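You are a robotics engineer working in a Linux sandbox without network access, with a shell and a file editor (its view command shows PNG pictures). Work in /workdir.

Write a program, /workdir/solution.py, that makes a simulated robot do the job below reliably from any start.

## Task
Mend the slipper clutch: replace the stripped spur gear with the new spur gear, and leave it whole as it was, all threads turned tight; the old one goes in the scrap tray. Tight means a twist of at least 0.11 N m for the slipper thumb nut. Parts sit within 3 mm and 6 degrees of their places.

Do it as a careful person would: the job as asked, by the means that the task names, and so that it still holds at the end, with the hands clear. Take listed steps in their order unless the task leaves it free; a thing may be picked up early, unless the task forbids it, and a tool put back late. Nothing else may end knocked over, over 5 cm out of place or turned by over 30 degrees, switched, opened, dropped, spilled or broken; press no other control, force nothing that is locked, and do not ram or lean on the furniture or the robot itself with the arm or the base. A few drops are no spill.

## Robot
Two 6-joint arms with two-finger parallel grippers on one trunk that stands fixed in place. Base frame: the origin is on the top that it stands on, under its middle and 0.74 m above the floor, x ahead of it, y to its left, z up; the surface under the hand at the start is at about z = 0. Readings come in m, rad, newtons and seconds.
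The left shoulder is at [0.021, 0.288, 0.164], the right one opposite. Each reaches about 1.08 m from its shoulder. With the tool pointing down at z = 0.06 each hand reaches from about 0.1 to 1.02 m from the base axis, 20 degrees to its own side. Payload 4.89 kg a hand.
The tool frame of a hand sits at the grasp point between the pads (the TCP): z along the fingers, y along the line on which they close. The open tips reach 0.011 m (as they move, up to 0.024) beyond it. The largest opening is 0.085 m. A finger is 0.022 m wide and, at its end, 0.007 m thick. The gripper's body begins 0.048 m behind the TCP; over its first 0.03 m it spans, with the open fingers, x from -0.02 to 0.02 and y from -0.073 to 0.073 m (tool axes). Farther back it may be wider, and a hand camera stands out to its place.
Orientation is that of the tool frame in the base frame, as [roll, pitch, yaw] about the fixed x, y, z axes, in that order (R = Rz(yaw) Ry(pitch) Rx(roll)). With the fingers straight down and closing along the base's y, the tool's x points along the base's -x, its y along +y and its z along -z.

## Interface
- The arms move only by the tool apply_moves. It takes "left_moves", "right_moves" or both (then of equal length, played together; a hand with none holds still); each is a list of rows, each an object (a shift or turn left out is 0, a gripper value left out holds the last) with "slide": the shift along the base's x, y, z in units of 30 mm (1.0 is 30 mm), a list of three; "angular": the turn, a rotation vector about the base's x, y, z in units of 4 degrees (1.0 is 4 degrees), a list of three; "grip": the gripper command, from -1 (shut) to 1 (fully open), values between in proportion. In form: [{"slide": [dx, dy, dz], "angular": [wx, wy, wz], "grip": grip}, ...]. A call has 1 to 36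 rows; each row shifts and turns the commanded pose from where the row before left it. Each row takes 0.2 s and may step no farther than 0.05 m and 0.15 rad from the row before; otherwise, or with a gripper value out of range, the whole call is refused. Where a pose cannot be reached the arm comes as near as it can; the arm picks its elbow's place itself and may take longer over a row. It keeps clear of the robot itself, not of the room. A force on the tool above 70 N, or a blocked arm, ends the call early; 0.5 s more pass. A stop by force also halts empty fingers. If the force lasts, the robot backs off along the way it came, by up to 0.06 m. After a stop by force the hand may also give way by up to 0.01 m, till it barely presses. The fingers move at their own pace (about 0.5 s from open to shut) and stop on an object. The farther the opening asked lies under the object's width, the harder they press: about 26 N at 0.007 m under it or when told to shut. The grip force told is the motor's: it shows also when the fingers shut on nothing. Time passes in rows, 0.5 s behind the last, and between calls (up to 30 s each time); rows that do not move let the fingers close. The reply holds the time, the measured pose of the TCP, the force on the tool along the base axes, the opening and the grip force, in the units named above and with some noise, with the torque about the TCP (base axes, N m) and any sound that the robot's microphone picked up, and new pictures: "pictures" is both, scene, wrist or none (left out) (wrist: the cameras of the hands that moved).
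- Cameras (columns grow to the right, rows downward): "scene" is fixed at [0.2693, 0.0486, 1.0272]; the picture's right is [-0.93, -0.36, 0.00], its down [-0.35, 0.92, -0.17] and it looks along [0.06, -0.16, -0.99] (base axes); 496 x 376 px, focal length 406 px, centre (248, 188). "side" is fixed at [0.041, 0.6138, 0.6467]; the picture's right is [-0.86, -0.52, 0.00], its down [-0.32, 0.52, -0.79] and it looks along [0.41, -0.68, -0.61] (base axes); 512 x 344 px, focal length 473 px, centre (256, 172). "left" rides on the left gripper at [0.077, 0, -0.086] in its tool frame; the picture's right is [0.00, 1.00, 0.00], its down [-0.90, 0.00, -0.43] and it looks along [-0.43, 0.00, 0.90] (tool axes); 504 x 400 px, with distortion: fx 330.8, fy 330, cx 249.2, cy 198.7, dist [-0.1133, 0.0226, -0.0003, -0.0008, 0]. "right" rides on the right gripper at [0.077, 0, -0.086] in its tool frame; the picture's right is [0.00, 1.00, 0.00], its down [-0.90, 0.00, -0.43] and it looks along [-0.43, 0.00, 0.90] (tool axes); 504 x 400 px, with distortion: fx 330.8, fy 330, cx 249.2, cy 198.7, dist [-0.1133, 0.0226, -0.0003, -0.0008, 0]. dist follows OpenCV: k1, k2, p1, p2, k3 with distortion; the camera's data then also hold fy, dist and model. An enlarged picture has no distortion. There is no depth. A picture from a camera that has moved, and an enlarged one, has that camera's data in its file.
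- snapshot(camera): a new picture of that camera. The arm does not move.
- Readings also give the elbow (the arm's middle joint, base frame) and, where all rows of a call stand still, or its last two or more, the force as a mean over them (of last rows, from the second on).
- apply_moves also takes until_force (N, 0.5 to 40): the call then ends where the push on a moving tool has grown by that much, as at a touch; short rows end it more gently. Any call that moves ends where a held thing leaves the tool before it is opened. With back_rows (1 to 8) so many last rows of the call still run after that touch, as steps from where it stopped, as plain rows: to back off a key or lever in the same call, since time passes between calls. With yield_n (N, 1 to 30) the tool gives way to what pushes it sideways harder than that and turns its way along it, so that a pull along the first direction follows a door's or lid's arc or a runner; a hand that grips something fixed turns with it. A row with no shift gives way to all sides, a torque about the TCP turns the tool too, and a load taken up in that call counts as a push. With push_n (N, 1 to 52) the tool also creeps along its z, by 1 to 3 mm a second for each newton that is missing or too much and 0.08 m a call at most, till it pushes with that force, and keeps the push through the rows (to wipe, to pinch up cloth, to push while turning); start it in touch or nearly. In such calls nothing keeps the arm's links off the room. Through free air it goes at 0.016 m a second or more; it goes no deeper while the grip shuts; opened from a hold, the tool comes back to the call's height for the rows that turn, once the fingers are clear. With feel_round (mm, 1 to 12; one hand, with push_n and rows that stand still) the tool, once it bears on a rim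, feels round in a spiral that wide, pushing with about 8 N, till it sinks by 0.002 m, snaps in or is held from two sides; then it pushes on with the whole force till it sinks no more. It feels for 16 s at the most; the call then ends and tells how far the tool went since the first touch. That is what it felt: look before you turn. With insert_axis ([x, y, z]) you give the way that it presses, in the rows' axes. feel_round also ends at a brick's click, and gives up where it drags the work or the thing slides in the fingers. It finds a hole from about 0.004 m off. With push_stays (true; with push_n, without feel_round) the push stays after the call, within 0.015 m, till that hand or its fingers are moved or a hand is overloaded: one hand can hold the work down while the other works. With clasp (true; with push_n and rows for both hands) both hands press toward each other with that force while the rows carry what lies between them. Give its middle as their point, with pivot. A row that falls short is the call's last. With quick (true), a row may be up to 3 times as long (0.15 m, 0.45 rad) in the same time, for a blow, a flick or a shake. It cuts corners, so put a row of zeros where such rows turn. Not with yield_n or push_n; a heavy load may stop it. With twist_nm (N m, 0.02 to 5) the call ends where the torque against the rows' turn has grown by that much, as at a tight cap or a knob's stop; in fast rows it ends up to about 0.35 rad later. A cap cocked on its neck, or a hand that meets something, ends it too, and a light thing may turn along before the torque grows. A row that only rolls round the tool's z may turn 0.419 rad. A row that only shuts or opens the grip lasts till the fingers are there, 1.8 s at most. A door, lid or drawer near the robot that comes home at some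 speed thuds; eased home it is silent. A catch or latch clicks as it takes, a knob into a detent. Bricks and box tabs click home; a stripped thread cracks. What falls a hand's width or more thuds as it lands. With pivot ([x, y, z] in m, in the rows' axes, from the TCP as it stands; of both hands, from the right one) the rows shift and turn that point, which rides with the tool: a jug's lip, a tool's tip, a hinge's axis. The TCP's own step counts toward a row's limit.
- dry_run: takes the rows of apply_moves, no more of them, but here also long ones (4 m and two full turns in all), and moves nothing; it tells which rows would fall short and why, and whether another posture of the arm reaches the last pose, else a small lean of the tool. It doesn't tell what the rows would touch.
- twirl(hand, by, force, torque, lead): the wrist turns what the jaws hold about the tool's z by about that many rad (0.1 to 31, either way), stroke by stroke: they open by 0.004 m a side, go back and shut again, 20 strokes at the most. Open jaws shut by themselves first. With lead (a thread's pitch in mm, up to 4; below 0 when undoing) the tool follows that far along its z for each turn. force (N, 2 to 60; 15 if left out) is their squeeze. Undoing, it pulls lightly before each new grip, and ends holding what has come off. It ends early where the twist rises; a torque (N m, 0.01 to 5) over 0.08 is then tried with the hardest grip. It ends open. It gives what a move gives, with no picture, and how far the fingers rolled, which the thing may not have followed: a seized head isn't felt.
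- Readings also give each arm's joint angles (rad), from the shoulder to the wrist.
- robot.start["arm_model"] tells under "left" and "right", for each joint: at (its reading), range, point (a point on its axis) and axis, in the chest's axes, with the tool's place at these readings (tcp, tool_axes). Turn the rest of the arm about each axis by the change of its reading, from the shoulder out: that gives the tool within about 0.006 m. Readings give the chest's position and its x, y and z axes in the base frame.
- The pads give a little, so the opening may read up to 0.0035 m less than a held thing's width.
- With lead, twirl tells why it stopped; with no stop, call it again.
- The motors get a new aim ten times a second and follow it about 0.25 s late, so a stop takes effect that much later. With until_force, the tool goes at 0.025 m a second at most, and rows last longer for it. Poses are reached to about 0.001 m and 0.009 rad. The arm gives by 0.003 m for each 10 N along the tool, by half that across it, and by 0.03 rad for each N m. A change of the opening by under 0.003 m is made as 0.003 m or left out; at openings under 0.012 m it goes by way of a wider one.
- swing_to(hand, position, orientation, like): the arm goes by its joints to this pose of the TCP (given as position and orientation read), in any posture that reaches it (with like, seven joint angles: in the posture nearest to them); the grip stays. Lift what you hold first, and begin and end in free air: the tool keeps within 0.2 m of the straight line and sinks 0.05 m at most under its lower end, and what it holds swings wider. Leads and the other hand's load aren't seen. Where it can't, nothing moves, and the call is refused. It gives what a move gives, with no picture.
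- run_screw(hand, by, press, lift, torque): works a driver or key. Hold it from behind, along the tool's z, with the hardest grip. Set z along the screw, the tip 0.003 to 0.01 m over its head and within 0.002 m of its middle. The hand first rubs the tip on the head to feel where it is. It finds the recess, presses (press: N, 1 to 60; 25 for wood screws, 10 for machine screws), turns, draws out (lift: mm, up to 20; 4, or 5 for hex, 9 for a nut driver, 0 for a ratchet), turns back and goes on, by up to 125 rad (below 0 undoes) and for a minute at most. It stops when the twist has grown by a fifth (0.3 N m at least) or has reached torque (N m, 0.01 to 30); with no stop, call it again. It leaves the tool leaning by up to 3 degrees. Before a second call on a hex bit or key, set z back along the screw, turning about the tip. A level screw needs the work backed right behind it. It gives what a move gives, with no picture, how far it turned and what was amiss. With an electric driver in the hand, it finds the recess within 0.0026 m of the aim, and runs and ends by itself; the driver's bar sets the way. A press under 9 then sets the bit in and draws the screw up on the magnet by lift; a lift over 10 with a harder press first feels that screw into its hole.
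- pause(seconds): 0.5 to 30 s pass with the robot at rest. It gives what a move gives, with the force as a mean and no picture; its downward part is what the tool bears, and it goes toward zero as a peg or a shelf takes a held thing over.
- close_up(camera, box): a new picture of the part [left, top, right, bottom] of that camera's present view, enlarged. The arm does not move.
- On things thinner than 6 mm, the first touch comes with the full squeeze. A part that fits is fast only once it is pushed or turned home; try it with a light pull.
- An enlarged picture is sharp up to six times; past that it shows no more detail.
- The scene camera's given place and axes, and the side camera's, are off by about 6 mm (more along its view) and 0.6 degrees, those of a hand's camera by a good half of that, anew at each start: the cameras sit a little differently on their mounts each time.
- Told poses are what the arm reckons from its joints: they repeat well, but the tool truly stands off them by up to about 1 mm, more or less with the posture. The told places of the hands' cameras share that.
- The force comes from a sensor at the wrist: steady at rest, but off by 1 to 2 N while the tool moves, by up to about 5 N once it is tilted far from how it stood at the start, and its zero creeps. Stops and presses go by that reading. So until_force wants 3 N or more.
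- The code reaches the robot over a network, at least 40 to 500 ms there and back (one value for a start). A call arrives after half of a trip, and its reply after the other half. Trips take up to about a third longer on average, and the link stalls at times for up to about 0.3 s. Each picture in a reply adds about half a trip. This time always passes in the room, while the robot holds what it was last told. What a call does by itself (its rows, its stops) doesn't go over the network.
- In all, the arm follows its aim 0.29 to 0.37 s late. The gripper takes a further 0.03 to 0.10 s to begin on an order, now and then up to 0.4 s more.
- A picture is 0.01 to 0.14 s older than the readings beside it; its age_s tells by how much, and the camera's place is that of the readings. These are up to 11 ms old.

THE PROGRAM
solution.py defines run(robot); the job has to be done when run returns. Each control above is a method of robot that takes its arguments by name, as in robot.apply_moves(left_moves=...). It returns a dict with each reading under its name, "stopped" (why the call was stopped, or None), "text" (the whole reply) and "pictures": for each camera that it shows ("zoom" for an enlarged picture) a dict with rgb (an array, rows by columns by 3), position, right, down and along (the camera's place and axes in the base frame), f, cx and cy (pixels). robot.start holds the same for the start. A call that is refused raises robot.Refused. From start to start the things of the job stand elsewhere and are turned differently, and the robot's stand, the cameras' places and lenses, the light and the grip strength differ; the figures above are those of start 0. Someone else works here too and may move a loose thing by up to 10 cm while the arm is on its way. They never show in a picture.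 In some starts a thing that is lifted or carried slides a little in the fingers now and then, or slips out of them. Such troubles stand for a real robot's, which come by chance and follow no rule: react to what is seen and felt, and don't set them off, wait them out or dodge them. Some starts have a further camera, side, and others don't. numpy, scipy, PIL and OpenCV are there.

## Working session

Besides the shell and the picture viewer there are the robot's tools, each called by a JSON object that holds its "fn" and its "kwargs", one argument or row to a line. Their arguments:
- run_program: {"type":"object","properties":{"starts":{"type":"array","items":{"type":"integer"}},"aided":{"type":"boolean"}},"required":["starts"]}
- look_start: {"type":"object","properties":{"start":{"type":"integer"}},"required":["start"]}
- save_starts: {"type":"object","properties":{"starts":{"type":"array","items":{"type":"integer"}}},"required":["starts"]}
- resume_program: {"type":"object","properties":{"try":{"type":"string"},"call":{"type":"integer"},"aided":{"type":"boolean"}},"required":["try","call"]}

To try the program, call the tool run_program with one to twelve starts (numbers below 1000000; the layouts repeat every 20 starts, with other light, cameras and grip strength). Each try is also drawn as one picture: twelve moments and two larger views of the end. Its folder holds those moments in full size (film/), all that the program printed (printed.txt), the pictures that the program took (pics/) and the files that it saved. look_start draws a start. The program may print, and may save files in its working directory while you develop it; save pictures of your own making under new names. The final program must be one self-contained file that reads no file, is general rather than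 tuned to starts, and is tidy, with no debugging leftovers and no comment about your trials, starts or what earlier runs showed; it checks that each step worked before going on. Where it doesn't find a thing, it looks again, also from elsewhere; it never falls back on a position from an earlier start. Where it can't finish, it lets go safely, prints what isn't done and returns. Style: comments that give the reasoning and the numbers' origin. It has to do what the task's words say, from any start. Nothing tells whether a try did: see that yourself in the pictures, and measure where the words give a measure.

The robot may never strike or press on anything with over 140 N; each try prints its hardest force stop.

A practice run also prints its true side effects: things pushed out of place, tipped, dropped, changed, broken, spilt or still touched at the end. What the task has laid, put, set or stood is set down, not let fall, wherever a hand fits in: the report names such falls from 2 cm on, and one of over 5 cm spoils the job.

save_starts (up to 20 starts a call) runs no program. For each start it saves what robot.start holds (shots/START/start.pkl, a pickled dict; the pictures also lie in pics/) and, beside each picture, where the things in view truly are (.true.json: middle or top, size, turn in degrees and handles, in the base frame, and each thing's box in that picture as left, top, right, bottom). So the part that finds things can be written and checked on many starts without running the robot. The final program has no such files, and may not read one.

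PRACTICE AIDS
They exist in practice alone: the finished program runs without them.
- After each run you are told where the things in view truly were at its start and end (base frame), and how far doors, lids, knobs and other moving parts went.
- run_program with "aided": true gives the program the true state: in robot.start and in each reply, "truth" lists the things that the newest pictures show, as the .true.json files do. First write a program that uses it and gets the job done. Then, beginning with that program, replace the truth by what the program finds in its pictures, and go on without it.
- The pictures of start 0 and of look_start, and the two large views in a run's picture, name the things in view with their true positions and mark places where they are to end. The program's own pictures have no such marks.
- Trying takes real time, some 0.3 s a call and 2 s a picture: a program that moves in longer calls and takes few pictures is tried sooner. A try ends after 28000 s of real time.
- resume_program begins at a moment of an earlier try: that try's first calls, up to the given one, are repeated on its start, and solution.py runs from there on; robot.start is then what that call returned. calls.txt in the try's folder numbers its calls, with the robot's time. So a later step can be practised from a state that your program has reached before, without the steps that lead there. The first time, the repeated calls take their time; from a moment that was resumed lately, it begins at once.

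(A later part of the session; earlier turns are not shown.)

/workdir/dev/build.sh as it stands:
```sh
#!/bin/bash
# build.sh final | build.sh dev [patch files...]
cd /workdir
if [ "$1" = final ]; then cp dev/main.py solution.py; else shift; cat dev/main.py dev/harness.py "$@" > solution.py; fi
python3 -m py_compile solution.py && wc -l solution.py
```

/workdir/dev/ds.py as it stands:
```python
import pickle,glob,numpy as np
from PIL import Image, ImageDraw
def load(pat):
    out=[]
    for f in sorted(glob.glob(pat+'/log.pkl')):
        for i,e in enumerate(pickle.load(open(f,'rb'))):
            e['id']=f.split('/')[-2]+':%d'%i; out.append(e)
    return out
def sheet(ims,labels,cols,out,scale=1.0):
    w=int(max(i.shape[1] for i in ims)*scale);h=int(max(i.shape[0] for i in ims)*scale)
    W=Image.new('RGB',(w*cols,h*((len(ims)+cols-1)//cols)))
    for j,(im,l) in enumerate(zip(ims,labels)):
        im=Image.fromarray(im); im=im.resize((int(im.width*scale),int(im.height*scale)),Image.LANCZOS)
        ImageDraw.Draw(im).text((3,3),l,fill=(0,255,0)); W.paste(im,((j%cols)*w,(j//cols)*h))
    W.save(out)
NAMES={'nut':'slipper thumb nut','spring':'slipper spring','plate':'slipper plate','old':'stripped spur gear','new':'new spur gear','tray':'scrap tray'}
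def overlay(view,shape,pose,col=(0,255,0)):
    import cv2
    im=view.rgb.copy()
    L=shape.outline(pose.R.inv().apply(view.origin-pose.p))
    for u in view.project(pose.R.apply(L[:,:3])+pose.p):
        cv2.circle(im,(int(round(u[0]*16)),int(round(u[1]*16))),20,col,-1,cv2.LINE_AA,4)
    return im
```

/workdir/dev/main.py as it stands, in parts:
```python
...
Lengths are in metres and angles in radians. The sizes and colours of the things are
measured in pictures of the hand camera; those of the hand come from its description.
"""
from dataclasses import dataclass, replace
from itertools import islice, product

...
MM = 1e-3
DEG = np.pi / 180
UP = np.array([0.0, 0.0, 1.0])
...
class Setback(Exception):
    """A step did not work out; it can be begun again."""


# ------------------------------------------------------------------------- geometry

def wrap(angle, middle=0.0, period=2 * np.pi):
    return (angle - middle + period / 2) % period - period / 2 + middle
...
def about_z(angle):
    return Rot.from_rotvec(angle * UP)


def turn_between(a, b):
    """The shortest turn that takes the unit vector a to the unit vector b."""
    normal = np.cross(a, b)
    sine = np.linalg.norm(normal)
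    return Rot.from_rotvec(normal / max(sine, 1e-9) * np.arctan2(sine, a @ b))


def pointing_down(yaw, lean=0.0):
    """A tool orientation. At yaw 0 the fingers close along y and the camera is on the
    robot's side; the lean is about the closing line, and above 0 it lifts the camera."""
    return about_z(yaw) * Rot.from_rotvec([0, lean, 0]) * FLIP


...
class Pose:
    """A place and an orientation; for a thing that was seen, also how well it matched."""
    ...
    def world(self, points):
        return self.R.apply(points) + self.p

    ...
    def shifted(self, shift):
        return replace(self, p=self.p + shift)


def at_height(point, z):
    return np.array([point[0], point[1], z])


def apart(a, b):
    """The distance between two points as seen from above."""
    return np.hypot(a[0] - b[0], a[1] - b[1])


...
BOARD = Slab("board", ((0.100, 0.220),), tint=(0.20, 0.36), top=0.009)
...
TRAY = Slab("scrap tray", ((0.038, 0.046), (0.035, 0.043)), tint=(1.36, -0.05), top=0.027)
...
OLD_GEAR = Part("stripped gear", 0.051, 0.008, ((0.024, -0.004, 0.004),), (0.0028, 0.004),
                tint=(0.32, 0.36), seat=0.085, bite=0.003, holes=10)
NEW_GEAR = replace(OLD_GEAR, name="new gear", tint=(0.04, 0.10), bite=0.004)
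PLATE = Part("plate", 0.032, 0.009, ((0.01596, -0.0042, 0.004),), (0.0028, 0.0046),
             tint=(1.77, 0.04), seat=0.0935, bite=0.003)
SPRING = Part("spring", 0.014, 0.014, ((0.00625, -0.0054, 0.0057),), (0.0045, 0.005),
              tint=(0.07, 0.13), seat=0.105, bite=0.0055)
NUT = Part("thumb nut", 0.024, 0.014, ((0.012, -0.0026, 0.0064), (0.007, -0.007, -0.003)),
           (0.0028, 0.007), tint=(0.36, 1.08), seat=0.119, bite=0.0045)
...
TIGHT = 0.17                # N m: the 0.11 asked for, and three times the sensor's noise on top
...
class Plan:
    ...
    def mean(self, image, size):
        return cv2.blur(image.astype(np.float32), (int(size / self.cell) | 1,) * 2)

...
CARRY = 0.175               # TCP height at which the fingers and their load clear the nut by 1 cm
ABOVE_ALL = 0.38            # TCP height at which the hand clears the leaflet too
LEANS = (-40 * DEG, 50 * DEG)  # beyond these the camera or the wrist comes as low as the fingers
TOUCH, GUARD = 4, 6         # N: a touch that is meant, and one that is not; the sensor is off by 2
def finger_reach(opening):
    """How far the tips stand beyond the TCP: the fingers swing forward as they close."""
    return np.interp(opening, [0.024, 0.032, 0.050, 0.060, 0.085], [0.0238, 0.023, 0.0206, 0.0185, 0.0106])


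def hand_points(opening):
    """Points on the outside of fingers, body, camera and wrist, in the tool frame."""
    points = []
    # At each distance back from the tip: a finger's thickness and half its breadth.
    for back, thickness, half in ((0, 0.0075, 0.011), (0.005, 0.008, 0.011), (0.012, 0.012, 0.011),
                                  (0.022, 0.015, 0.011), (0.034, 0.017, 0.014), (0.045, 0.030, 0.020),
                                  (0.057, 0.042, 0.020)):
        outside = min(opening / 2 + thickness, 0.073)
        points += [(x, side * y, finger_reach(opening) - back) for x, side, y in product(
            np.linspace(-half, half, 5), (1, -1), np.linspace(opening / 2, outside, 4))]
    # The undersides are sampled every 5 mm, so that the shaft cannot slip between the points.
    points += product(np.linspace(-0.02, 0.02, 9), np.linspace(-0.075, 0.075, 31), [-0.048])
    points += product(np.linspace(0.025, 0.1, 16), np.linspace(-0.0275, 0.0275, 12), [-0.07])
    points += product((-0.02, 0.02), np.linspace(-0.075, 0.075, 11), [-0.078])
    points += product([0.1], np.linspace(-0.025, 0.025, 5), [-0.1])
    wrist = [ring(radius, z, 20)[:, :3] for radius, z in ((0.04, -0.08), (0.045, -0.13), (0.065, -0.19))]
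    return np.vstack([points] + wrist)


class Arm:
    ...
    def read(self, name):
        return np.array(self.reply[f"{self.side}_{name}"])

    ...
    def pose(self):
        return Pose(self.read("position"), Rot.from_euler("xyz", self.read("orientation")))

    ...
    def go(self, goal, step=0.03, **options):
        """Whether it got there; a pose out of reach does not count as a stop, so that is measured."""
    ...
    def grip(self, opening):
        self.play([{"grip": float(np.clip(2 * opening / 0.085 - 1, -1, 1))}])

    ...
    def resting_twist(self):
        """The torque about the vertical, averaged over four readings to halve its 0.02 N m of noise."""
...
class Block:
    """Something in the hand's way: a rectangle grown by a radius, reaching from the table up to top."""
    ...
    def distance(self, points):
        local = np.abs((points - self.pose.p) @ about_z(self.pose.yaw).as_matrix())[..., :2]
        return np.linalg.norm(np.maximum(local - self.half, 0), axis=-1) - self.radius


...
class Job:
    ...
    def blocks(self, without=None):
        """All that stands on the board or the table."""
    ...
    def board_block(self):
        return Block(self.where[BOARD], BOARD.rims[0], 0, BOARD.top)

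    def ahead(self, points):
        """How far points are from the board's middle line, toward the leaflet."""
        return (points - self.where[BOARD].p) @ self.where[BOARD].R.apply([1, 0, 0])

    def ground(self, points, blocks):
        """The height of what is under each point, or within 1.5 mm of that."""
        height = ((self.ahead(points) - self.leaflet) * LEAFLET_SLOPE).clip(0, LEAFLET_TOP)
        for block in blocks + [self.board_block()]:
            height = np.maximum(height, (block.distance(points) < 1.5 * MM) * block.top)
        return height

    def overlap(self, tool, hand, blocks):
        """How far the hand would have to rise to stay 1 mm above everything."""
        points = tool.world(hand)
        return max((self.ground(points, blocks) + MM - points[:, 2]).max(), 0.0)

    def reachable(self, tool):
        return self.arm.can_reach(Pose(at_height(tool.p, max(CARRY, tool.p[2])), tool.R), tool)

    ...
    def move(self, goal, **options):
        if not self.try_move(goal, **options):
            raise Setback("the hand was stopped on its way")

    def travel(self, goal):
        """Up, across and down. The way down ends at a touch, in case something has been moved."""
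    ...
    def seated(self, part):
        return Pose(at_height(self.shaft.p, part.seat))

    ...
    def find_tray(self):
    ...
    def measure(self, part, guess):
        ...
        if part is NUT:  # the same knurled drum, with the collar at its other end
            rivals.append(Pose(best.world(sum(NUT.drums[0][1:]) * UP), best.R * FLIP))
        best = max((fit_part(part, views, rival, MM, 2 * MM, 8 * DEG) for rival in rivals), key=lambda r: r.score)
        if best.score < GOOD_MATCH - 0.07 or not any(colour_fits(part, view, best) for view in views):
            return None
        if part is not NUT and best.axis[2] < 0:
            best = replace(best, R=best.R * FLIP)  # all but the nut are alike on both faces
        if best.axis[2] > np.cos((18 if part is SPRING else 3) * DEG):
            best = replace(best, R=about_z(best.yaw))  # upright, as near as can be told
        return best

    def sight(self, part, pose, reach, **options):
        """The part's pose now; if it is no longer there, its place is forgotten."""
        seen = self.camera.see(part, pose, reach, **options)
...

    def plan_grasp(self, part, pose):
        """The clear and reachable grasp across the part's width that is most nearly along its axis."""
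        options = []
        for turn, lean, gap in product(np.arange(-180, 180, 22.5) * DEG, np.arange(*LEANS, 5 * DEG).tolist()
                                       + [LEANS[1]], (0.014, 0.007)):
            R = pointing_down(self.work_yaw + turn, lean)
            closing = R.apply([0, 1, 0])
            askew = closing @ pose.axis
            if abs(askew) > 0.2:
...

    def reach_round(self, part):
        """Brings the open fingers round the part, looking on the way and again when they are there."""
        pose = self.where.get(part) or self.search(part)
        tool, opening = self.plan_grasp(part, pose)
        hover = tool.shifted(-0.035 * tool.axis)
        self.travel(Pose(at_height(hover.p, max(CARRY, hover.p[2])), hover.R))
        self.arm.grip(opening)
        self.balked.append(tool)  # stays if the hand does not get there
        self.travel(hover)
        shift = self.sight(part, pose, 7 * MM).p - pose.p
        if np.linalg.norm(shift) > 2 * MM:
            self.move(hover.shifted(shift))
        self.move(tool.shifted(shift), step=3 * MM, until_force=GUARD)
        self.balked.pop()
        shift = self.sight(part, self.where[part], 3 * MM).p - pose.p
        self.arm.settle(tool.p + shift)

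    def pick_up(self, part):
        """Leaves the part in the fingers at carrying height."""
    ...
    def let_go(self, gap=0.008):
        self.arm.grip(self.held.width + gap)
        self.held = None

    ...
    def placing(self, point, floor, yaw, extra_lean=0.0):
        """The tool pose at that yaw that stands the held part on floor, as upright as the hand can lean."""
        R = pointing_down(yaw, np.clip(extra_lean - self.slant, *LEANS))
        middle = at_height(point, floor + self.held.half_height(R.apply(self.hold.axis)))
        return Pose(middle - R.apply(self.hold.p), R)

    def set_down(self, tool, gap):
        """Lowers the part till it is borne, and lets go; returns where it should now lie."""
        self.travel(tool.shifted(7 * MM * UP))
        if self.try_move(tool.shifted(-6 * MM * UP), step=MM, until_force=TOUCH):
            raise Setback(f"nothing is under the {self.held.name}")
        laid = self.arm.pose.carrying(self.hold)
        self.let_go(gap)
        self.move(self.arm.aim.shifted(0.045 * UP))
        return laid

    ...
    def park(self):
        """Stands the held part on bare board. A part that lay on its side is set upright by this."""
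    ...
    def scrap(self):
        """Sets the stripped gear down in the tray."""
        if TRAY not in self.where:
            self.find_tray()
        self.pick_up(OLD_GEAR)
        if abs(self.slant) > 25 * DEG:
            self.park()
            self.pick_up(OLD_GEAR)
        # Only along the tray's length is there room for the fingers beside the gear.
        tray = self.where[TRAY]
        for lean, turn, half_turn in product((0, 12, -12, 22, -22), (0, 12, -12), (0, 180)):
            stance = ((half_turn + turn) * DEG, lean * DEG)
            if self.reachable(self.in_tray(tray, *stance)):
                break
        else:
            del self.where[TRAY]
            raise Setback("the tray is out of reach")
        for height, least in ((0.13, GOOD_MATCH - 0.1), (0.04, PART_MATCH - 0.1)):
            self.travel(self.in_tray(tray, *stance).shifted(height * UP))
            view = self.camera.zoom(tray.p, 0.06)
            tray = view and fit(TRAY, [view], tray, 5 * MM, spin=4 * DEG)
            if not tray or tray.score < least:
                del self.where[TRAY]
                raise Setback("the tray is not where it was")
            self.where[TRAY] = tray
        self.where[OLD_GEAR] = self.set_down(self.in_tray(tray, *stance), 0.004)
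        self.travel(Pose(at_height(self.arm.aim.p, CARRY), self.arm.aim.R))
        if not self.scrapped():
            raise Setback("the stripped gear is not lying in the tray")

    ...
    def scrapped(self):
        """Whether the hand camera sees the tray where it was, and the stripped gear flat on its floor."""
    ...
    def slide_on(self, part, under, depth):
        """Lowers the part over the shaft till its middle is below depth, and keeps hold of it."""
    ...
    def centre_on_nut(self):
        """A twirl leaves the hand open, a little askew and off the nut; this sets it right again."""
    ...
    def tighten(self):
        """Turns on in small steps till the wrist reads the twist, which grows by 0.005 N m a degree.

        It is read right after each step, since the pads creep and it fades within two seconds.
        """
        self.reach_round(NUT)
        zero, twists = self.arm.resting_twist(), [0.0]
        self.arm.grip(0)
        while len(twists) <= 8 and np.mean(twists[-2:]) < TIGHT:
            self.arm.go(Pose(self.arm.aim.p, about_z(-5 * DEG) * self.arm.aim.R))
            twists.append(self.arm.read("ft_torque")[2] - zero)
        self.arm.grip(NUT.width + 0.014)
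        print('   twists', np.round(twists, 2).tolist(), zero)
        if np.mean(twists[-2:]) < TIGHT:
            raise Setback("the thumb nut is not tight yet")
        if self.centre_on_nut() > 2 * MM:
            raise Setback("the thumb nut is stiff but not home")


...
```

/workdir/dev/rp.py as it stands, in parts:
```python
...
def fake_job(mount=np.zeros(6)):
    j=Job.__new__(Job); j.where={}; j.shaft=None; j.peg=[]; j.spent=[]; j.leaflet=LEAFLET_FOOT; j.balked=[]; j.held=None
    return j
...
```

```bash
cd /workdir/runs && for s in 143 162; do echo == $s; grep -v colour 023_start$s/out.txt | grep -n -B14 -A10 "shifted in the fingers" | cut -c1-200; done
```

```text
== 143
41-  see #228 t=517 plate -> [-0.3  0.9 93.5] tilt 0 yaw 0 sc 0.78 | err [-0.1  0.1 -0.5] tilt 0
42-  plan_grasp #229 t=517 spring -> [ 74.8 -32.4  34.3] tilt 180 yaw 180 sc 0.00 0.0280
43-  see #234 t=527 spring -> [ 74.9 -32.8  16. ] tilt 0 yaw 0 sc 0.89 | err [0.  0.5 0. ] tilt 0
44-  see #236 t=531 spring -> [ 74.8 -32.7  16. ] tilt 0 yaw 0 sc 0.76 | err [-0.1  0.6  0. ] tilt 0
45-  see #246 t=551 plate -> [-0.   0.5 93.5] tilt 0 yaw 0 sc 0.77 | err [ 0.2 -0.3 -0.5] tilt 0
46-  see #248 t=552 spring -> [  0.8   0.2 134.4] tilt 0 yaw -90 sc 0.74 | err [-0.   1.  -0.6] tilt 0
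47-  see #257 t=567 spring -> [  0.1   0.2 105. ] tilt 0 yaw 0 sc 0.79 | err [0.3 0.9 0. ] tilt 0
48-  plan_grasp #258 t=567 thumb nut -> [ 69.5 110.1  35.3] tilt 180 yaw 90 sc 0.00 0.0380
49-  see #263 t=576 thumb nut -> [ 69.4 110.1  16. ] tilt 0 yaw 0 sc 0.82 | err [0.5 0.8 0. ] tilt 0
50-  see #265 t=580 thumb nut -> [ 69.3 110.1  16. ] tilt 0 yaw 0 sc 0.96 | err [0.4 0.9 0. ] tilt 0
51-  see #276 t=599 plate -> [-0.1  0.1 93.5] tilt 0 yaw 0 sc 0.69 | err [ 0.1 -0.2 -0.5] tilt 0
52-  see #278 t=601 thumb nut -> [  0.3  -0.5 135.5] tilt 1 yaw 0 sc 0.73 | err [ 0.4 -0.7 -0.5] tilt 1
53-  set_down #287 t=617 [ 70.  111.7  35.5] tilt 179 yaw 90 sc 0.00 -> [ 70.6 110.3  16. ] tilt 1 yaw -0 sc 0.00
54-  see #288 t=617 thumb nut -> [ 70.8 110.8  16. ] tilt 0 yaw 0 sc 0.81 | err [-0.1  0.6  0. ] tilt 0
55:screwing on the thumb nut: the thumb nut shifted in the fingers
56-  plan_grasp #290 t=618 thumb nut -> [ 70.8 110.8  35.3] tilt 180 yaw 90 sc 0.00 0.0380
57-  see #295 t=627 thumb nut -> [ 70.9 110.8  16. ] tilt 0 yaw 0 sc 0.82 | err [0.  0.6 0. ] tilt 0
58-  see #297 t=630 thumb nut -> [ 70.9 110.9  16. ] tilt 0 yaw 0 sc 0.96 | err [-0.   0.7  0. ] tilt 0
59-  see #304 t=646 plate -> [-0.1  0.3 93.5] tilt 0 yaw 0 sc 0.70 | err [-0.   0.1 -0.5] tilt 0
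60-  see #306 t=647 thumb nut -> [  0.   -0.2 135. ] tilt 2 yaw 0 sc 0.71 | err [ 0.  -0.1 -1. ] tilt 2
61-   twirl #311 t=714 17.802 [0.2121, -0.0669, 0.1427] [0.1, -0.7, 1.2] [0.13, 0.01, 0.01] None 
62-  centre_on_nut #318 t=720  -> 0.0026
63-   twirl #319 t=780 15.708 [0.2123, -0.0669, 0.1387] [-0.3, -0.7, 0.4] [0.1, -0.05, 0.0] None 
64-  centre_on_nut #326 t=786  -> 0.0008
65-   twirl #327 t=828 6.318 [0.2115, -0.0662, 0.1387] [-0.2, -0.9, -0.1] [0.15, -0.06, 0.01] the twist at the wrist rose to the torque asked for 
== 162
47-  see #246 t=553 spring -> [ -0.1  -0.7 105. ] tilt 0 yaw 0 sc 0.80 | err [-1.  -0.3  0. ] tilt 0
48-  plan_grasp #247 t=553 thumb nut -> [ 69.8 108.   35.3] tilt 180 yaw 90 sc 0.00 0.0380
49-  see #252 t=563 thumb nut -> None
50-screwing on the thumb nut: the thumb nut is not where it should be
51-  identify #258 t=571 thumb nut -> None
52-  identify #259 t=571 thumb nut -> [ 24.8 170.7 -13.7] tilt 76 yaw 12 sc 0.34 | err [  0.9   0.1 -29.7] tilt 0
53-  measure #270 t=598 thumb nut -> [ 23.9 169.9  18. ] tilt 0 yaw 0 sc 0.64 | err [-0.1 -0.7  2. ] tilt 0
54-  plan_grasp #271 t=598 thumb nut -> [ 23.9 169.9  37.3] tilt 180 yaw 90 sc 0.00 0.0380
55-  see #276 t=611 thumb nut -> [ 23.8 170.7  18. ] tilt 0 yaw 0 sc 0.48 | err [-0.1  0.1  2. ] tilt 0
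56-  see #278 t=614 thumb nut -> [ 23.9 170.9  18. ] tilt 0 yaw 0 sc 0.59 | err [-0.   0.3  2. ] tilt 0
57-  see #285 t=630 plate -> [-0.2  0.4 93.5] tilt 0 yaw 0 sc 0.57 | err [-0.2 -0.2 -0.5] tilt 0
58-  see #287 t=632 thumb nut -> [ -1.4  -2.3 132.2] tilt 1 yaw 0 sc 0.66 | err [-0.5 -1.5 -0.8] tilt 0
59-  set_down #296 t=648 [ 70.4 110.7  38. ] tilt 179 yaw 90 sc 0.00 -> [ 69.5 109.   15.3] tilt 1 yaw 0 sc 0.00
60-  see #297 t=648 thumb nut -> [ 69.7 109.4  16. ] tilt 0 yaw 0 sc 0.71 | err [-0.4 -0.8  0. ] tilt 0
61:screwing on the thumb nut: the thumb nut shifted in the fingers
62-  plan_grasp #299 t=650 thumb nut -> [ 69.7 109.4  35.3] tilt 180 yaw 68 sc 0.00 0.0380
63-  see #304 t=659 thumb nut -> [ 69.7 109.5  16. ] tilt 0 yaw 0 sc 0.73 | err [-0.5 -0.8  0. ] tilt 0
64-  see #306 t=662 thumb nut -> [ 69.6 109.6  16. ] tilt 0 yaw 0 sc 0.86 | err [-0.6 -0.6  0. ] tilt 0
65-  see #317 t=682 plate -> [ 0.  -0.1 93.5] tilt 0 yaw 0 sc 0.60 | err [-0.1 -0.3 -0.5] tilt 0
66-  see #319 t=684 thumb nut -> [  0.6  -0.8 132.9] tilt 1 yaw 22 sc 0.65 | err [-0.5 -1.1 -1.1] tilt 1
67-   twirl #325 t=752 17.453 [0.3116, 0.0822, 0.1395] [-0.8, -0.2, -0.5] [-0.01, -0.11, 0.0] None 
68-  centre_on_nut #328 t=755  -> 0.0020
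69-   twirl #329 t=814 15.708 [0.3109, 0.0825, 0.1378] [-0.5, 0.0, -0.4] [-0.01, -0.07, -0.01] None 
70-  centre_on_nut #333 t=818  -> 0.0000
71-   twirl #334 t=851 4.433 [0.3108, 0.0827, 0.1374] [-0.6, -0.2, -0.6] [0.01, -0.09, -0.01] the twist at the wrist rose to the torque asked for 
```

```bash
cd /workdir/runs && for s in 135 178 108; do echo == $s; grep -v colour 023_start$s/out.txt | grep -n -B3 -A16 "not where it should" | cut -c1-200; done; echo == 107; grep -v colour 023_start107/out.txt | grep -n -B6 -A16 "slipped" | cut -c1-200; grep -H "stopped on its way" 01[78]*/out.txt
```

```text
== 135
35-  see #201 t=479 new gear -> [-0.   0.3 85. ] tilt 0 yaw -18 sc 0.61 | err [0.4 0.3 0. ] tilt 0
36-  plan_grasp #202 t=479 plate -> [ 66.3 -93.1  33.5] tilt 180 yaw 90 sc 0.00 0.0460
37-  see #207 t=489 plate -> None
38:fitting the plate: the plate is not where it should be
39-  identify #213 t=497 plate -> [  75.  -146.9   12.7] tilt 0 yaw -0 sc 0.82 | err [ 1.4  0.1 -1.3] tilt 0
40-  measure #224 t=511 plate -> [  74.9 -147.4   14. ] tilt 0 yaw -0 sc 0.61 | err [ 1.3 -0.4  0. ] tilt 0
41-  plan_grasp #225 t=511 plate -> [  74.9 -147.4   34. ] tilt 180 yaw 135 sc 0.00 0.0460
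42-  see #230 t=530 plate -> [  74.5 -146.8   14. ] tilt 0 yaw -0 sc 0.81 | err [0.9 0.2 0. ] tilt 0
43-  see #232 t=534 plate -> [  74.4 -146.8   14. ] tilt 0 yaw -0 sc 0.77 | err [0.8 0.2 0. ] tilt 0
44-  see #243 t=555 new gear -> [ 0.3  0.1 85. ] tilt 0 yaw 18 sc 0.64 | err [0.7 0.1 0. ] tilt 0
45-  see #245 t=556 plate -> [  0.8  -0.1 128.5] tilt 1 yaw -45 sc 0.65 | err [ 0.5 -0.1 -0.5] tilt 0
46-   apply_moves #252 t=570  [0.2121, 0.0831, 0.1339] [0.4, -0.5, -0.1] [-0.05, 0.03, 0.01] stopped in row 3 (left hand): it sank and bears again, or is held from 
47-  see #256 t=577 plate -> [ 0.1  0.2 93.5] tilt 0 yaw 0 sc 0.74 | err [ 0.8  0.3 -0.5] tilt 0
48-  plan_grasp #257 t=577 spring -> [ 75.3 -33.   34.3] tilt 180 yaw 180 sc 0.00 0.0280
49-  see #262 t=588 spring -> [ 75.3 -32.9  16. ] tilt 0 yaw 0 sc 0.86 | err [1.  0.2 0. ] tilt 0
50-  see #264 t=592 spring -> [ 75.2 -32.8  16. ] tilt 0 yaw 0 sc 0.75 | err [0.9 0.3 0. ] tilt 0
51-  see #271 t=609 plate -> [ 0.   0.2 93.5] tilt 0 yaw 0 sc 0.75 | err [ 0.7  0.3 -0.5] tilt 0
52-  see #273 t=611 spring -> [  0.3   0.1 134.5] tilt 0 yaw -90 sc 0.66 | err [ 1.   0.4 -0.5] tilt 0
53-  see #278 t=622 spring -> [  0.5  -0.2 105. ] tilt 0 yaw 0 sc 0.76 | err [1.2 0.1 0. ] tilt 0
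54-  plan_grasp #279 t=622 thumb nut -> [ 69.4 111.   35.3] tilt 180 yaw 90 sc 0.00 0.0380
== 178
41-  see #218 t=495 plate -> [ 0.4  0.2 93.5] tilt 0 yaw 0 sc 0.65 | err [-0.5 -0.1 -0.5] tilt 0
42-  plan_grasp #219 t=495 spring -> [-74.9  95.2  34.3] tilt 180 yaw 90 sc 0.00 0.0280
43-  see #224 t=504 spring -> None
44:fitting the spring: the spring is not where it should be
45-  identify #230 t=512 spring -> [  1.6 121.4  -0.7] tilt 7 yaw -0 sc 0.72 | err [  0.8   4.2 -16.7] tilt 0
46-  measure #241 t=525 spring -> [ -0.4 117.4  17.7] tilt 0 yaw -0 sc 0.65 | err [-1.2  0.1  1.7] tilt 0
47-  plan_grasp #242 t=525 spring -> [ -0.4 109.7  42. ] tilt 155 yaw 90 sc 0.00 0.0280
48-  see #247 t=539 spring -> [  0.3 117.4  17.7] tilt 0 yaw -0 sc 0.84 | err [-0.5  0.1  1.7] tilt 0
49-  see #249 t=542 spring -> [  0.2 117.9  17.7] tilt 0 yaw -0 sc 0.68 | err [-0.6  0.6  1.7] tilt 0
50-  set_down #260 t=568 [-73.8  88.   39.9] tilt 155 yaw 90 sc 0.00 -> [-72.4  94.5  17.9] tilt 0 yaw -0 sc 0.00
51-  see #261 t=568 spring -> [-72.7  94.1  16. ] tilt 0 yaw 0 sc 0.92 | err [-0.5 -0.1  0. ] tilt 0
52-  plan_grasp #262 t=568 spring -> [-72.7  94.1  34.3] tilt 180 yaw 68 sc 0.00 0.0280
53-  see #268 t=579 spring -> [-72.9  93.4  16. ] tilt 0 yaw 0 sc 0.83 | err [-0.8 -0.9  0. ] tilt 0
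54-  see #270 t=583 spring -> [-72.7  93.5  16. ] tilt 0 yaw 0 sc 0.68 | err [-0.5 -0.8  0. ] tilt 0
55-  see #277 t=598 plate -> [ 0.5  0.1 93.5] tilt 0 yaw 0 sc 0.69 | err [-0.4 -0.2 -0.5] tilt 0
56-  see #279 t=599 spring -> [  0.1   0.4 134.4] tilt 0 yaw 22 sc 0.61 | err [-0.3  0.2 -0.6] tilt 0
57-  see #288 t=614 spring -> [ -0.4  -0.4 105. ] tilt 0 yaw 0 sc 0.75 | err [0.2 0.4 0. ] tilt 0
58-  plan_grasp #289 t=614 thumb nut -> [ 69.4 107.9  35.3] tilt 180 yaw 90 sc 0.00 0.0380
59-  see #294 t=623 thumb nut -> [ 69.6 108.   16. ] tilt 0 yaw 0 sc 0.71 | err [ 0.2 -0.2  0. ] tilt 0
60-  see #296 t=626 thumb nut -> [ 69.7 107.9  16. ] tilt 0 yaw 0 sc 0.83 | err [ 0.3 -0.3  0. ] tilt 0
== 108
46-  see #243 t=632 spring -> [  0.6  -0.8 105. ] tilt 0 yaw 0 sc 0.78 | err [0.9 0.4 0. ] tilt 0
47-  plan_grasp #244 t=632 thumb nut -> [ 71.7 110.1  35.3] tilt 180 yaw 90 sc 0.00 0.0380
48-  see #249 t=643 thumb nut -> None
49:screwing on the thumb nut: the thumb nut is not where it should be
50-  identify #255 t=653 thumb nut -> [ 27.8 198.5  16.6] tilt 4 yaw -0 sc 0.71 | err [ 1.1 -0.3  0.6] tilt 0
51-  identify #256 t=653 thumb nut -> None
52-  identify #257 t=653 thumb nut -> [ 41.7 228.  -13.8] tilt 118 yaw -55 sc 0.39 | err [ 15.   29.2 -29.8] tilt 0
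53-  measure #268 t=684 thumb nut -> [ 26.7 199.3  17.2] tilt 0 yaw 0 sc 0.63 | err [-0.1  0.5  1.2] tilt 0
54-  plan_grasp #290 t=684 thumb nut -> [ 26.7 197.6  36.4] tilt 175 yaw 90 sc 0.00 0.0380
55-  see #295 t=706 thumb nut -> [ 26.5 199.7  17.2] tilt 0 yaw 0 sc 0.67 | err [-0.2  0.9  1.2] tilt 0
56-  see #297 t=710 thumb nut -> [ 26.7 199.9  17.2] tilt 0 yaw 0 sc 0.77 | err [-0.   1.1  1.2] tilt 0
57-  set_down #312 t=746 [ 71.3 107.5  35.5] tilt 175 yaw 90 sc 0.00 -> [ 71.8 110.1  17.2] tilt 0 yaw 0 sc 0.00
58-  see #313 t=746 thumb nut -> [ 72.2 109.3  16. ] tilt 0 yaw 0 sc 0.69 | err [0.4 0.5 0. ] tilt 0
59-  plan_grasp #314 t=746 thumb nut -> [ 72.2 109.3  35.3] tilt 180 yaw 68 sc 0.00 0.0380
60-  see #320 t=759 thumb nut -> [ 72.2 109.5  16. ] tilt 0 yaw 0 sc 0.73 | err [0.4 0.6 0. ] tilt 0
61-  see #322 t=764 thumb nut -> [ 72.3 109.5  16. ] tilt 0 yaw 0 sc 0.83 | err [0.6 0.7 0. ] tilt 0
62-  see #329 t=782 plate -> [-0.4  0.  93.5] tilt 0 yaw 0 sc 0.61 | err [-0.2  0.2 -0.5] tilt 0
63-  see #331 t=784 thumb nut -> [  0.4   0.2 136.1] tilt 2 yaw 23 sc 0.57 | err [ 0.2  0.4 -0.9] tilt 2
64-   apply_moves #338 t=809  [0.161, 0.0315, 0.141] [-0.3, 1.3, 0.4] [-0.09, -0.08, 0.0] stopped in row 3 (left hand): it sank and bears again, or is held from 
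65-   twirl #340 t=874 17.802 [0.161, 0.0329, 0.1377] [-0.7, 0.7, 0.1] [-0.09, -0.09, 0.02] None 
== 107
34-   apply_moves #188 t=450  [0.2616, -0.0167, 0.1024] [0.3, 0.0, 1.1] [-0.02, 0.02, 0.03] stopped in row 3 (left hand): it sank and bears again, or is held from 
35-  see #192 t=454 new gear -> [-0.5  0.3 85. ] tilt 0 yaw 18 sc 0.63 | err [0.4 0.8 0. ] tilt 0
36-  plan_grasp #193 t=454 plate -> [ 66.3 185.7  33.5] tilt 180 yaw 90 sc 0.00 0.0460
37-  see #198 t=464 plate -> [ 66.4 185.7  13.5] tilt 0 yaw 0 sc 0.81 | err [-0.6  0.2 -0.5] tilt 0
38-  see #200 t=468 plate -> [ 66.4 185.9  13.5] tilt 0 yaw 0 sc 0.79 | err [-0.6  0.4 -0.5] tilt 0
39-   apply_moves #207 t=484  [0.328, 0.1686, 0.152] [0.5, 0.2, 0.6] [-0.03, 0.06, 0.01] stopped in row 6 (left hand): the held thing left the tool; the comman ['heard: thud']
40:fitting the plate: the plate slipped out of the fingers
41-  identify #213 t=491 plate -> [ 66.7 186.1  13.9] tilt 0 yaw -0 sc 0.81 | err [ 0.6  0.7 -0.1] tilt 0
42-  measure #224 t=505 plate -> [ 65.9 186.   14.2] tilt 0 yaw -0 sc 0.82 | err [-0.2  0.6  0.2] tilt 0
43-  plan_grasp #225 t=505 plate -> [ 65.9 186.   34.2] tilt 180 yaw 90 sc 0.00 0.0460
44-  see #230 t=517 plate -> [ 65.4 186.6  14.2] tilt 0 yaw -0 sc 0.71 | err [-0.6  1.1  0.2] tilt 0
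45-  see #232 t=520 plate -> [ 65.8 186.6  14.2] tilt 0 yaw -0 sc 0.68 | err [-0.3  1.1  0.2] tilt 0
46-  see #243 t=541 new gear -> [-0.2  0.6 85. ] tilt 0 yaw 18 sc 0.65 | err [0.7 1.1 0. ] tilt 0
47-  see #245 t=543 plate -> [ -0.   -1.1 130.5] tilt 1 yaw 0 sc 0.69 | err [-0.3 -0.1 -1.5] tilt 0
48-   apply_moves #252 t=558  [0.2623, -0.0169, 0.115] [0.2, 0.0, 1.1] [0.03, 0.02, 0.02] stopped in row 3 (left hand): it sank and bears again, or is held from 
49-  see #256 t=562 plate -> [ 0.4  0.1 93.5] tilt 0 yaw 0 sc 0.71 | err [ 0.1  0.1 -0.5] tilt 0
50-  plan_grasp #257 t=562 spring -> [-75.   97.   34.3] tilt 180 yaw 90 sc 0.00 0.0280
51-  see #262 t=571 spring -> [-74.8  96.7  16. ] tilt 0 yaw 0 sc 0.83 | err [-0.1  0.7  0. ] tilt 0
52-  see #264 t=575 spring -> [-74.8  97.1  16. ] tilt 0 yaw 0 sc 0.78 | err [-0.1  1.2  0. ] tilt 0
53-  see #275 t=594 plate -> [ 0.5 -0.1 93.5] tilt 0 yaw 0 sc 0.72 | err [ 0.2  0.  -0.5] tilt 0
54-  see #277 t=596 spring -> [ -1.1   0.5 134.5] tilt 0 yaw -0 sc 0.66 | err [ 0.2  0.5 -0.5] tilt 0
55-  see #286 t=611 spring -> [  0.3   0.3 105. ] tilt 0 yaw 0 sc 0.75 | err [0.5 0.4 0. ] tilt 0
56-  plan_grasp #287 t=611 thumb nut -> [ 69.5 109.8  35.3] tilt 180 yaw 90 sc 0.00 0.0380
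017_start38/out.txt:fitting the spring: the hand was stopped on its way
017_start39/out.txt:fitting the spring: the hand was stopped on its way
018_start41/out.txt:fitting the spring: the hand was stopped on its way
018_start42/out.txt:fitting the new gear: the hand was stopped on its way
018_start46/out.txt:fitting the spring: the hand was stopped on its way
```

```bash
cd /workdir && cat dev/rp.py; cat runs/023_start107/printed.txt | tail -5; ls runs/023_start162 runs/023_start162/pics | head -30
```

```text
import sys,json,glob,os; sys.path.insert(0,'/workdir/dev')
from main import *
from ds import sheet
from PIL import Image
np.set_printoptions(precision=2,suppress=True,linewidth=200)
def pic(f):
    j=json.load(open(f[:-4]+'.json')); d={k:(np.array(v) if isinstance(v,list) else v) for k,v in j.items()}
    d['rgb']=np.array(Image.open(f).convert('RGB')); return d
def draw(view,thing,pose,im=None,col=(0,255,0)):
    im=view.picture['rgb'].copy() if im is None else im
    for u in view.project(pose.world(thing.outline(pose.local(view.origin))[:,:3])):
        cv2.circle(im,(int(round(u[0]*16)),int(round(u[1]*16))),20,col,-1,cv2.LINE_AA,4)
    return im
def calib(run,S,verbose=False,first=0):
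    top=np.array([S[0],S[1],0.126]); si=[]; ims=[]
    for f in sorted(glob.glob(run+'/pics/*zoom.png'))[first:first+7]:
        v=View(pic(f)); n=fit_part(NUT,[v],Pose(top-0.007*UP),0.014,0.015)
        si.append((v.picture,v.project(n.p+0.007*UP))); ims.append(draw(v,NUT,n))
        if verbose: print(f[-12:],(n.p+0.007*UP-top)/MM,round(n.score,2))
    m,t,miss=solve_mount(si,top)
    if verbose:
        print('mount',m[:3]/MM,m[3:]/DEG,'top',(t-top)/MM,'miss',miss/MM)
        for p,px in si:
            v=View(p,m); print('  ',(v.project(t)-px)/v.scale(t)/MM)
    return m,ims
def fake_job(mount=np.zeros(6)):
    j=Job.__new__(Job); j.where={}; j.shaft=None; j.peg=[]; j.spent=[]; j.leaflet=LEAFLET_FOOT; j.balked=[]; j.held=None
    return j
def pics_after(run,call,n):
    calls=[l.split() for l in open(run+'/calls.txt')]
    pc=[int(c[0]) for c in calls if c[3] in('snapshot','close_up')]
    fs=[f for f in sorted(glob.glob(run+'/pics/*.png'),key=lambda f:int(os.path.basename(f).split('_')[0])) if not os.path.basename(f).startswith('000')]
    assert len(pc)==len(fs),(len(pc),len(fs))
    return [(c,f) for c,f in zip(pc,fs) if c>=call][:n]
fitting the plate: the plate slipped out of the fingers
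The clutch is mended.
END t=847 calls=352 cpu=22

runs/023_start162:
calls.txt
film
film.png
out.txt
pics
printed.txt
solution.py

runs/023_start162/pics:
000_left.json
000_left.png
000_right.json
000_right.png
000_scene.json
000_scene.png
000_side.json
000_side.png
004_scene.json
004_scene.png
007_left.json
007_left.png
011_zoom.json
011_zoom.png
013_zoom.json
013_zoom.png
016_zoom.json
016_zoom.png
018_zoom.json
018_zoom.png
```

```bash
cd /workdir && cat > dev/t3.py <<'EOF'
import sys; sys.path.insert(0,'/workdir/dev')
from rp import *
import time
rng=np.random.default_rng(1)
def job():
    j=fake_job(); S=np.array([0.262,0.0,0]); j.shaft=Pose(S)
    j.where[BOARD]=Pose(at_height(S,BOARD.top)); j.where[TRAY]=Pose(at_height(S+[0,-0.16,0],TRAY.top))
    j.peg=[Block(Pose(S+[0,0.135,0]),(0,0),9*MM,0.024)]
    j.reachable=lambda tool:True
    return j,S
spots={NUT:(70,110),SPRING:(75,-33),PLATE:(66,-93)}
for part in (NUT,SPRING,PLATE):
    bad=[];n=0;t=time.time()
    while n<150:
        j,S=job()
        for o in (NUT,SPRING,PLATE):
            j.where[o]=Pose(S+[spots[o][0]*MM,spots[o][1]*MM,BOARD.top+o.height/2])
        for o in {NUT:(NEW_GEAR,PLATE,SPRING),SPRING:(NEW_GEAR,PLATE),PLATE:(NEW_GEAR,)}[part]: j.where[o]=j.seated(o)
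        p=S+np.append(rng.uniform([-0.1,-0.2],[0.1,0.2]),0)
        c=min(b.distance(p) for b in j.blocks(without=part))-part.width/2
        if c<0.001 or c>0.02: continue
        n+=1
        try: j.plan_grasp(part,Pose(at_height(p,BOARD.top+part.height/2)))
        except Setback: bad.append((*np.round((p-S)[:2]/MM),round(c/MM,1)))
    print(part.name,len(bad),n,time.time()-t); print([tuple(map(float,b)) for b in bad])
EOF
python3 dev/t3.py
```

```text
thumb nut 6 150 35.39741849899292
[(58.0, 42.0, 2.1), (-61.0, -9.0, 3.3), (63.0, -13.0, 7.9), (61.0, -15.0, 6.7), (51.0, -181.0, 1.5), (58.0, 42.0, 2.1)]
spring 15 150 79.75126624107361
[(-60.0, -11.0, 10.2), (89.0, 101.0, 1.8), (53.0, -14.0, 3.6), (47.0, -198.0, 1.9), (-54.0, -12.0, 5.3), (-23.0, -101.0, 5.6), (-59.0, 39.0, 4.5), (46.0, -177.0, 1.3), (-56.0, -10.0, 6.8), (-13.0, 123.0, 2.3), (69.0, 10.0, 3.6), (9.0, -105.0, 2.0), (47.0, -128.0, 2.2), (64.0, -7.0, 7.2), (47.0, -171.0, 1.8)]
plate 2 150 25.423702478408813
[(75.0, 0.0, 1.5), (68.0, -62.0, 6.6)]
```

```bash
cd /workdir && cp dev/main.py dev/main_v2.py && python3 - <<'EOF'
import re
s=open('dev/main.py').read()
old=s[s.index('    def plan_grasp(self, part, pose):'):s.index('    def reach_round(self, part):')]
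new='''    def grasps(self, part, pose):
        """Tool poses and openings across the part's width, those most nearly along its axis first.

        In a tight spot the hand leans, opens less, or takes the part with one edge of its pads.
        """
        options = []
        for turn, lean in product(np.arange(-180, 180, 22.5) * DEG, np.linspace(*LEANS, 19)):
            R = pointing_down(self.work_yaw + turn, lean)
            closing = R.apply([0, 1, 0])
            askew = closing @ pose.axis
            if abs(askew) > 0.2:
                continue
            R = turn_between(closing, (closing - askew * pose.axis) / np.sqrt(1 - askew ** 2)) * R
            facing = -R.apply(UP) @ pose.axis
            slant = np.arccos(np.clip(facing if part is NUT else abs(facing), -1, 1))
            for gap, aside in product((0.014, 0.007), (0, 0.006, -0.006)):
                cost = slant + 0.03 * abs(turn) + abs(askew) / 2 + 0.06 * (gap < 0.01) + 0.4 * bool(aside)
                tool = Pose(pose.p - R.apply([aside, 0, finger_reach(part.width) - part.bite]), R)
                options.append((cost, tool, part.width + gap))
        return [option[1:] for option in sorted(options, key=lambda option: option[0])]

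    def clear_grasps(self, part, pose):
        """The grasps that, raised a little if need be, touch nothing else on the way in."""
        blocks = self.blocks(without=part)
        for tool, opening in self.grasps(part, pose):
            hand = np.vstack([hand_points(opening), hand_points(part.width)])
            rise = self.overlap(tool, hand, blocks)
            tool = tool.shifted(rise * UP)
            shallow = rise > 8 * MM or tool.world(hand)[:, 2].min() > pose.p[2] - MM
            tried = any(apart(tool.p, other.p) < 5 * MM and (other.R.inv() * tool.R).magnitude() < 20 * DEG
                        for other in self.balked)
            if not (shallow or tried or self.overlap(tool.shifted(-HOVER * tool.axis), hand, blocks)):
                yield tool, opening

    def plan_grasp(self, part, pose):
        for tool, opening in islice(self.clear_grasps(part, pose), 300):
            if self.reachable(tool):
                return tool, opening
        self.where.pop(part, None)
        self.balked.clear()
        raise NoGrasp(f"the fingers cannot get at the {part.name}")

'''
s=s.replace(old,new)
s=s.replace('''    """A step did not work out; it can be begun again."""
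''','''    """A step did not work out; it can be begun again."""


class NoGrasp(Setback):
    """A part was found, but there is no room for the fingers round it."""
''')
s=s.replace('''hover = tool.shifted(-0.035 * tool.axis)''','''hover = tool.shifted(-HOVER * tool.axis)''')
s=s.replace('''LEANS = (-40''','''HOVER = 0.035               # a last look is taken from this far before a grasp
LEANS = (-40''')
s=s.replace('''def hand_points(opening):''','''@cache
def hand_points(opening):''')
s=s.replace('''from itertools import''','''from functools import cache
from itertools import''')
s=s.replace('''        self.pick_up(OLD_GEAR)
        if abs(self.slant) > 25 * DEG:''','''        try:
            self.pick_up(OLD_GEAR)
        except NoGrasp:
            self.find_tray()
            if self.scrapped():  # it slipped into a corner of the tray, and has to stay there
                return
            raise
        if abs(self.slant) > 25 * DEG:''')
s=s.replace('''        self.travel(tool.shifted(7 * MM * UP))
''','''        self.travel(tool.shifted(12 * MM * UP))  # it may have slid down in the fingers
''')
s=s.replace('''            best = replace(best, R=about_z(best.yaw))  # upright, as near as can be told
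''','''            best = replace(best, R=about_z(best.yaw))  # upright, as near as can be told
            standing = self.ground(best.p[None], blocks)[0] + part.height / 2
            if abs(best.p[2] - standing) < 3 * MM:
                best = replace(best, p=at_height(best.p, standing))
''')
old=s[s.index('        zero, twists = self.arm.resting_twist(), [0.0]'):s.index('        if self.centre_on_nut() > 2 * MM:\n            raise Setback("the thumb nut is stiff')]
new='''        zero, readings, twist = self.arm.resting_twist(), [0.0], 0.0
        self.arm.grip(0)
        while len(readings) <= 8 and twist < TIGHT:
            self.arm.go(Pose(self.arm.aim.p, about_z(-5 * DEG) * self.arm.aim.R))
            readings.append(self.arm.read("ft_torque")[2] - zero)
            twist = max(np.mean(readings[-2:]), readings[-1] - 0.03)  # a lone reading needs more margin
        self.arm.grip(NUT.width + 0.014)
        print('   twists', np.round(readings, 2).tolist(), zero)
        if twist < TIGHT:
            raise Setback("the thumb nut is not tight yet")
'''
s=s.replace(old,new)
open('dev/main.py','w').write(s)
EOF
python3 --version; python3 dev/t3.py
```

```text
Python 3.13.15
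thumb nut 0 150 19.508151531219482
[]
spring 3 150 36.89590811729431
[(53.0, -14.0, 3.6), (-54.0, -12.0, 5.3), (-56.0, -10.0, 6.8)]
plate 1 150 17.20844292640686
[(75.0, 0.0, 1.5)]
```

```bash
cd /workdir && cat > dev/p_move.py <<'EOF'

def patch(job):
    """Plays the other worker: puts each parked part somewhere else just before it is fetched."""
    import zlib
    rng = np.random.default_rng(zlib.crc32(job.robot.start['pictures']['scene']['rgb'].tobytes()))
    done = set(); slide_on = Job.slide_on
    def shuffle(part):
        old = job.where[part]
        job.pick_up(part)
        blocks = job.blocks(); hand = np.vstack([hand_points(part.width + 0.008), hand_points(part.width)])
        tight = rng.random() < 0.6
        for n in range(3000):
            a = rng.uniform(0, 2 * np.pi); p = old.p + rng.uniform(0.02, 0.1) * np.array([np.cos(a), np.sin(a), 0])
            c = min(b.distance(p) for b in blocks) - part.width / 2
            e = job.board_block().distance(p)
            if c < 0.003 or (tight and n < 1500 and c > 0.012) or job.ahead(p) + part.width / 2 > 0.11 or np.hypot(*p[:2]) < 0.13: continue
            if 0 < e < part.width / 2 + 0.002: continue
            floor = BOARD.top if e == 0 else 0
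            opts = []
            for turn in range(-180, 180, 30):
                tool = job.placing(p, floor, job.work_yaw + turn * DEG)
                opts.append((job.overlap(tool, hand, blocks), abs(turn), turn, tool))
            for rise, _, _, tool in sorted(opts, key=lambda o: o[:3])[:4]:
                tool = tool.shifted((rise + MM) * UP)
                if rise < 0.035 and job.reachable(tool):
                    job.travel(tool); job.let_go(); job.move(Pose(at_height(tool.p, CARRY), tool.R))
                    print('MOVED', part.name, 'to', np.round((p - job.shaft.p) / MM)[:2], 'clear %.0f rise %.0f floor %.0f' % (c / MM, rise / MM, floor / MM), 'call', job.robot.n)
                    job.where[part] = old
                    return
        job.park()
    def slide_on2(self, part, *a):
        if part is not NEW_GEAR and part not in done:
            done.add(part); shuffle(part)
        return slide_on(self, part, *a)
    Job.slide_on = slide_on2
EOF
dev/build.sh dev dev/p_move.py
```

```text
1415 solution.py
```

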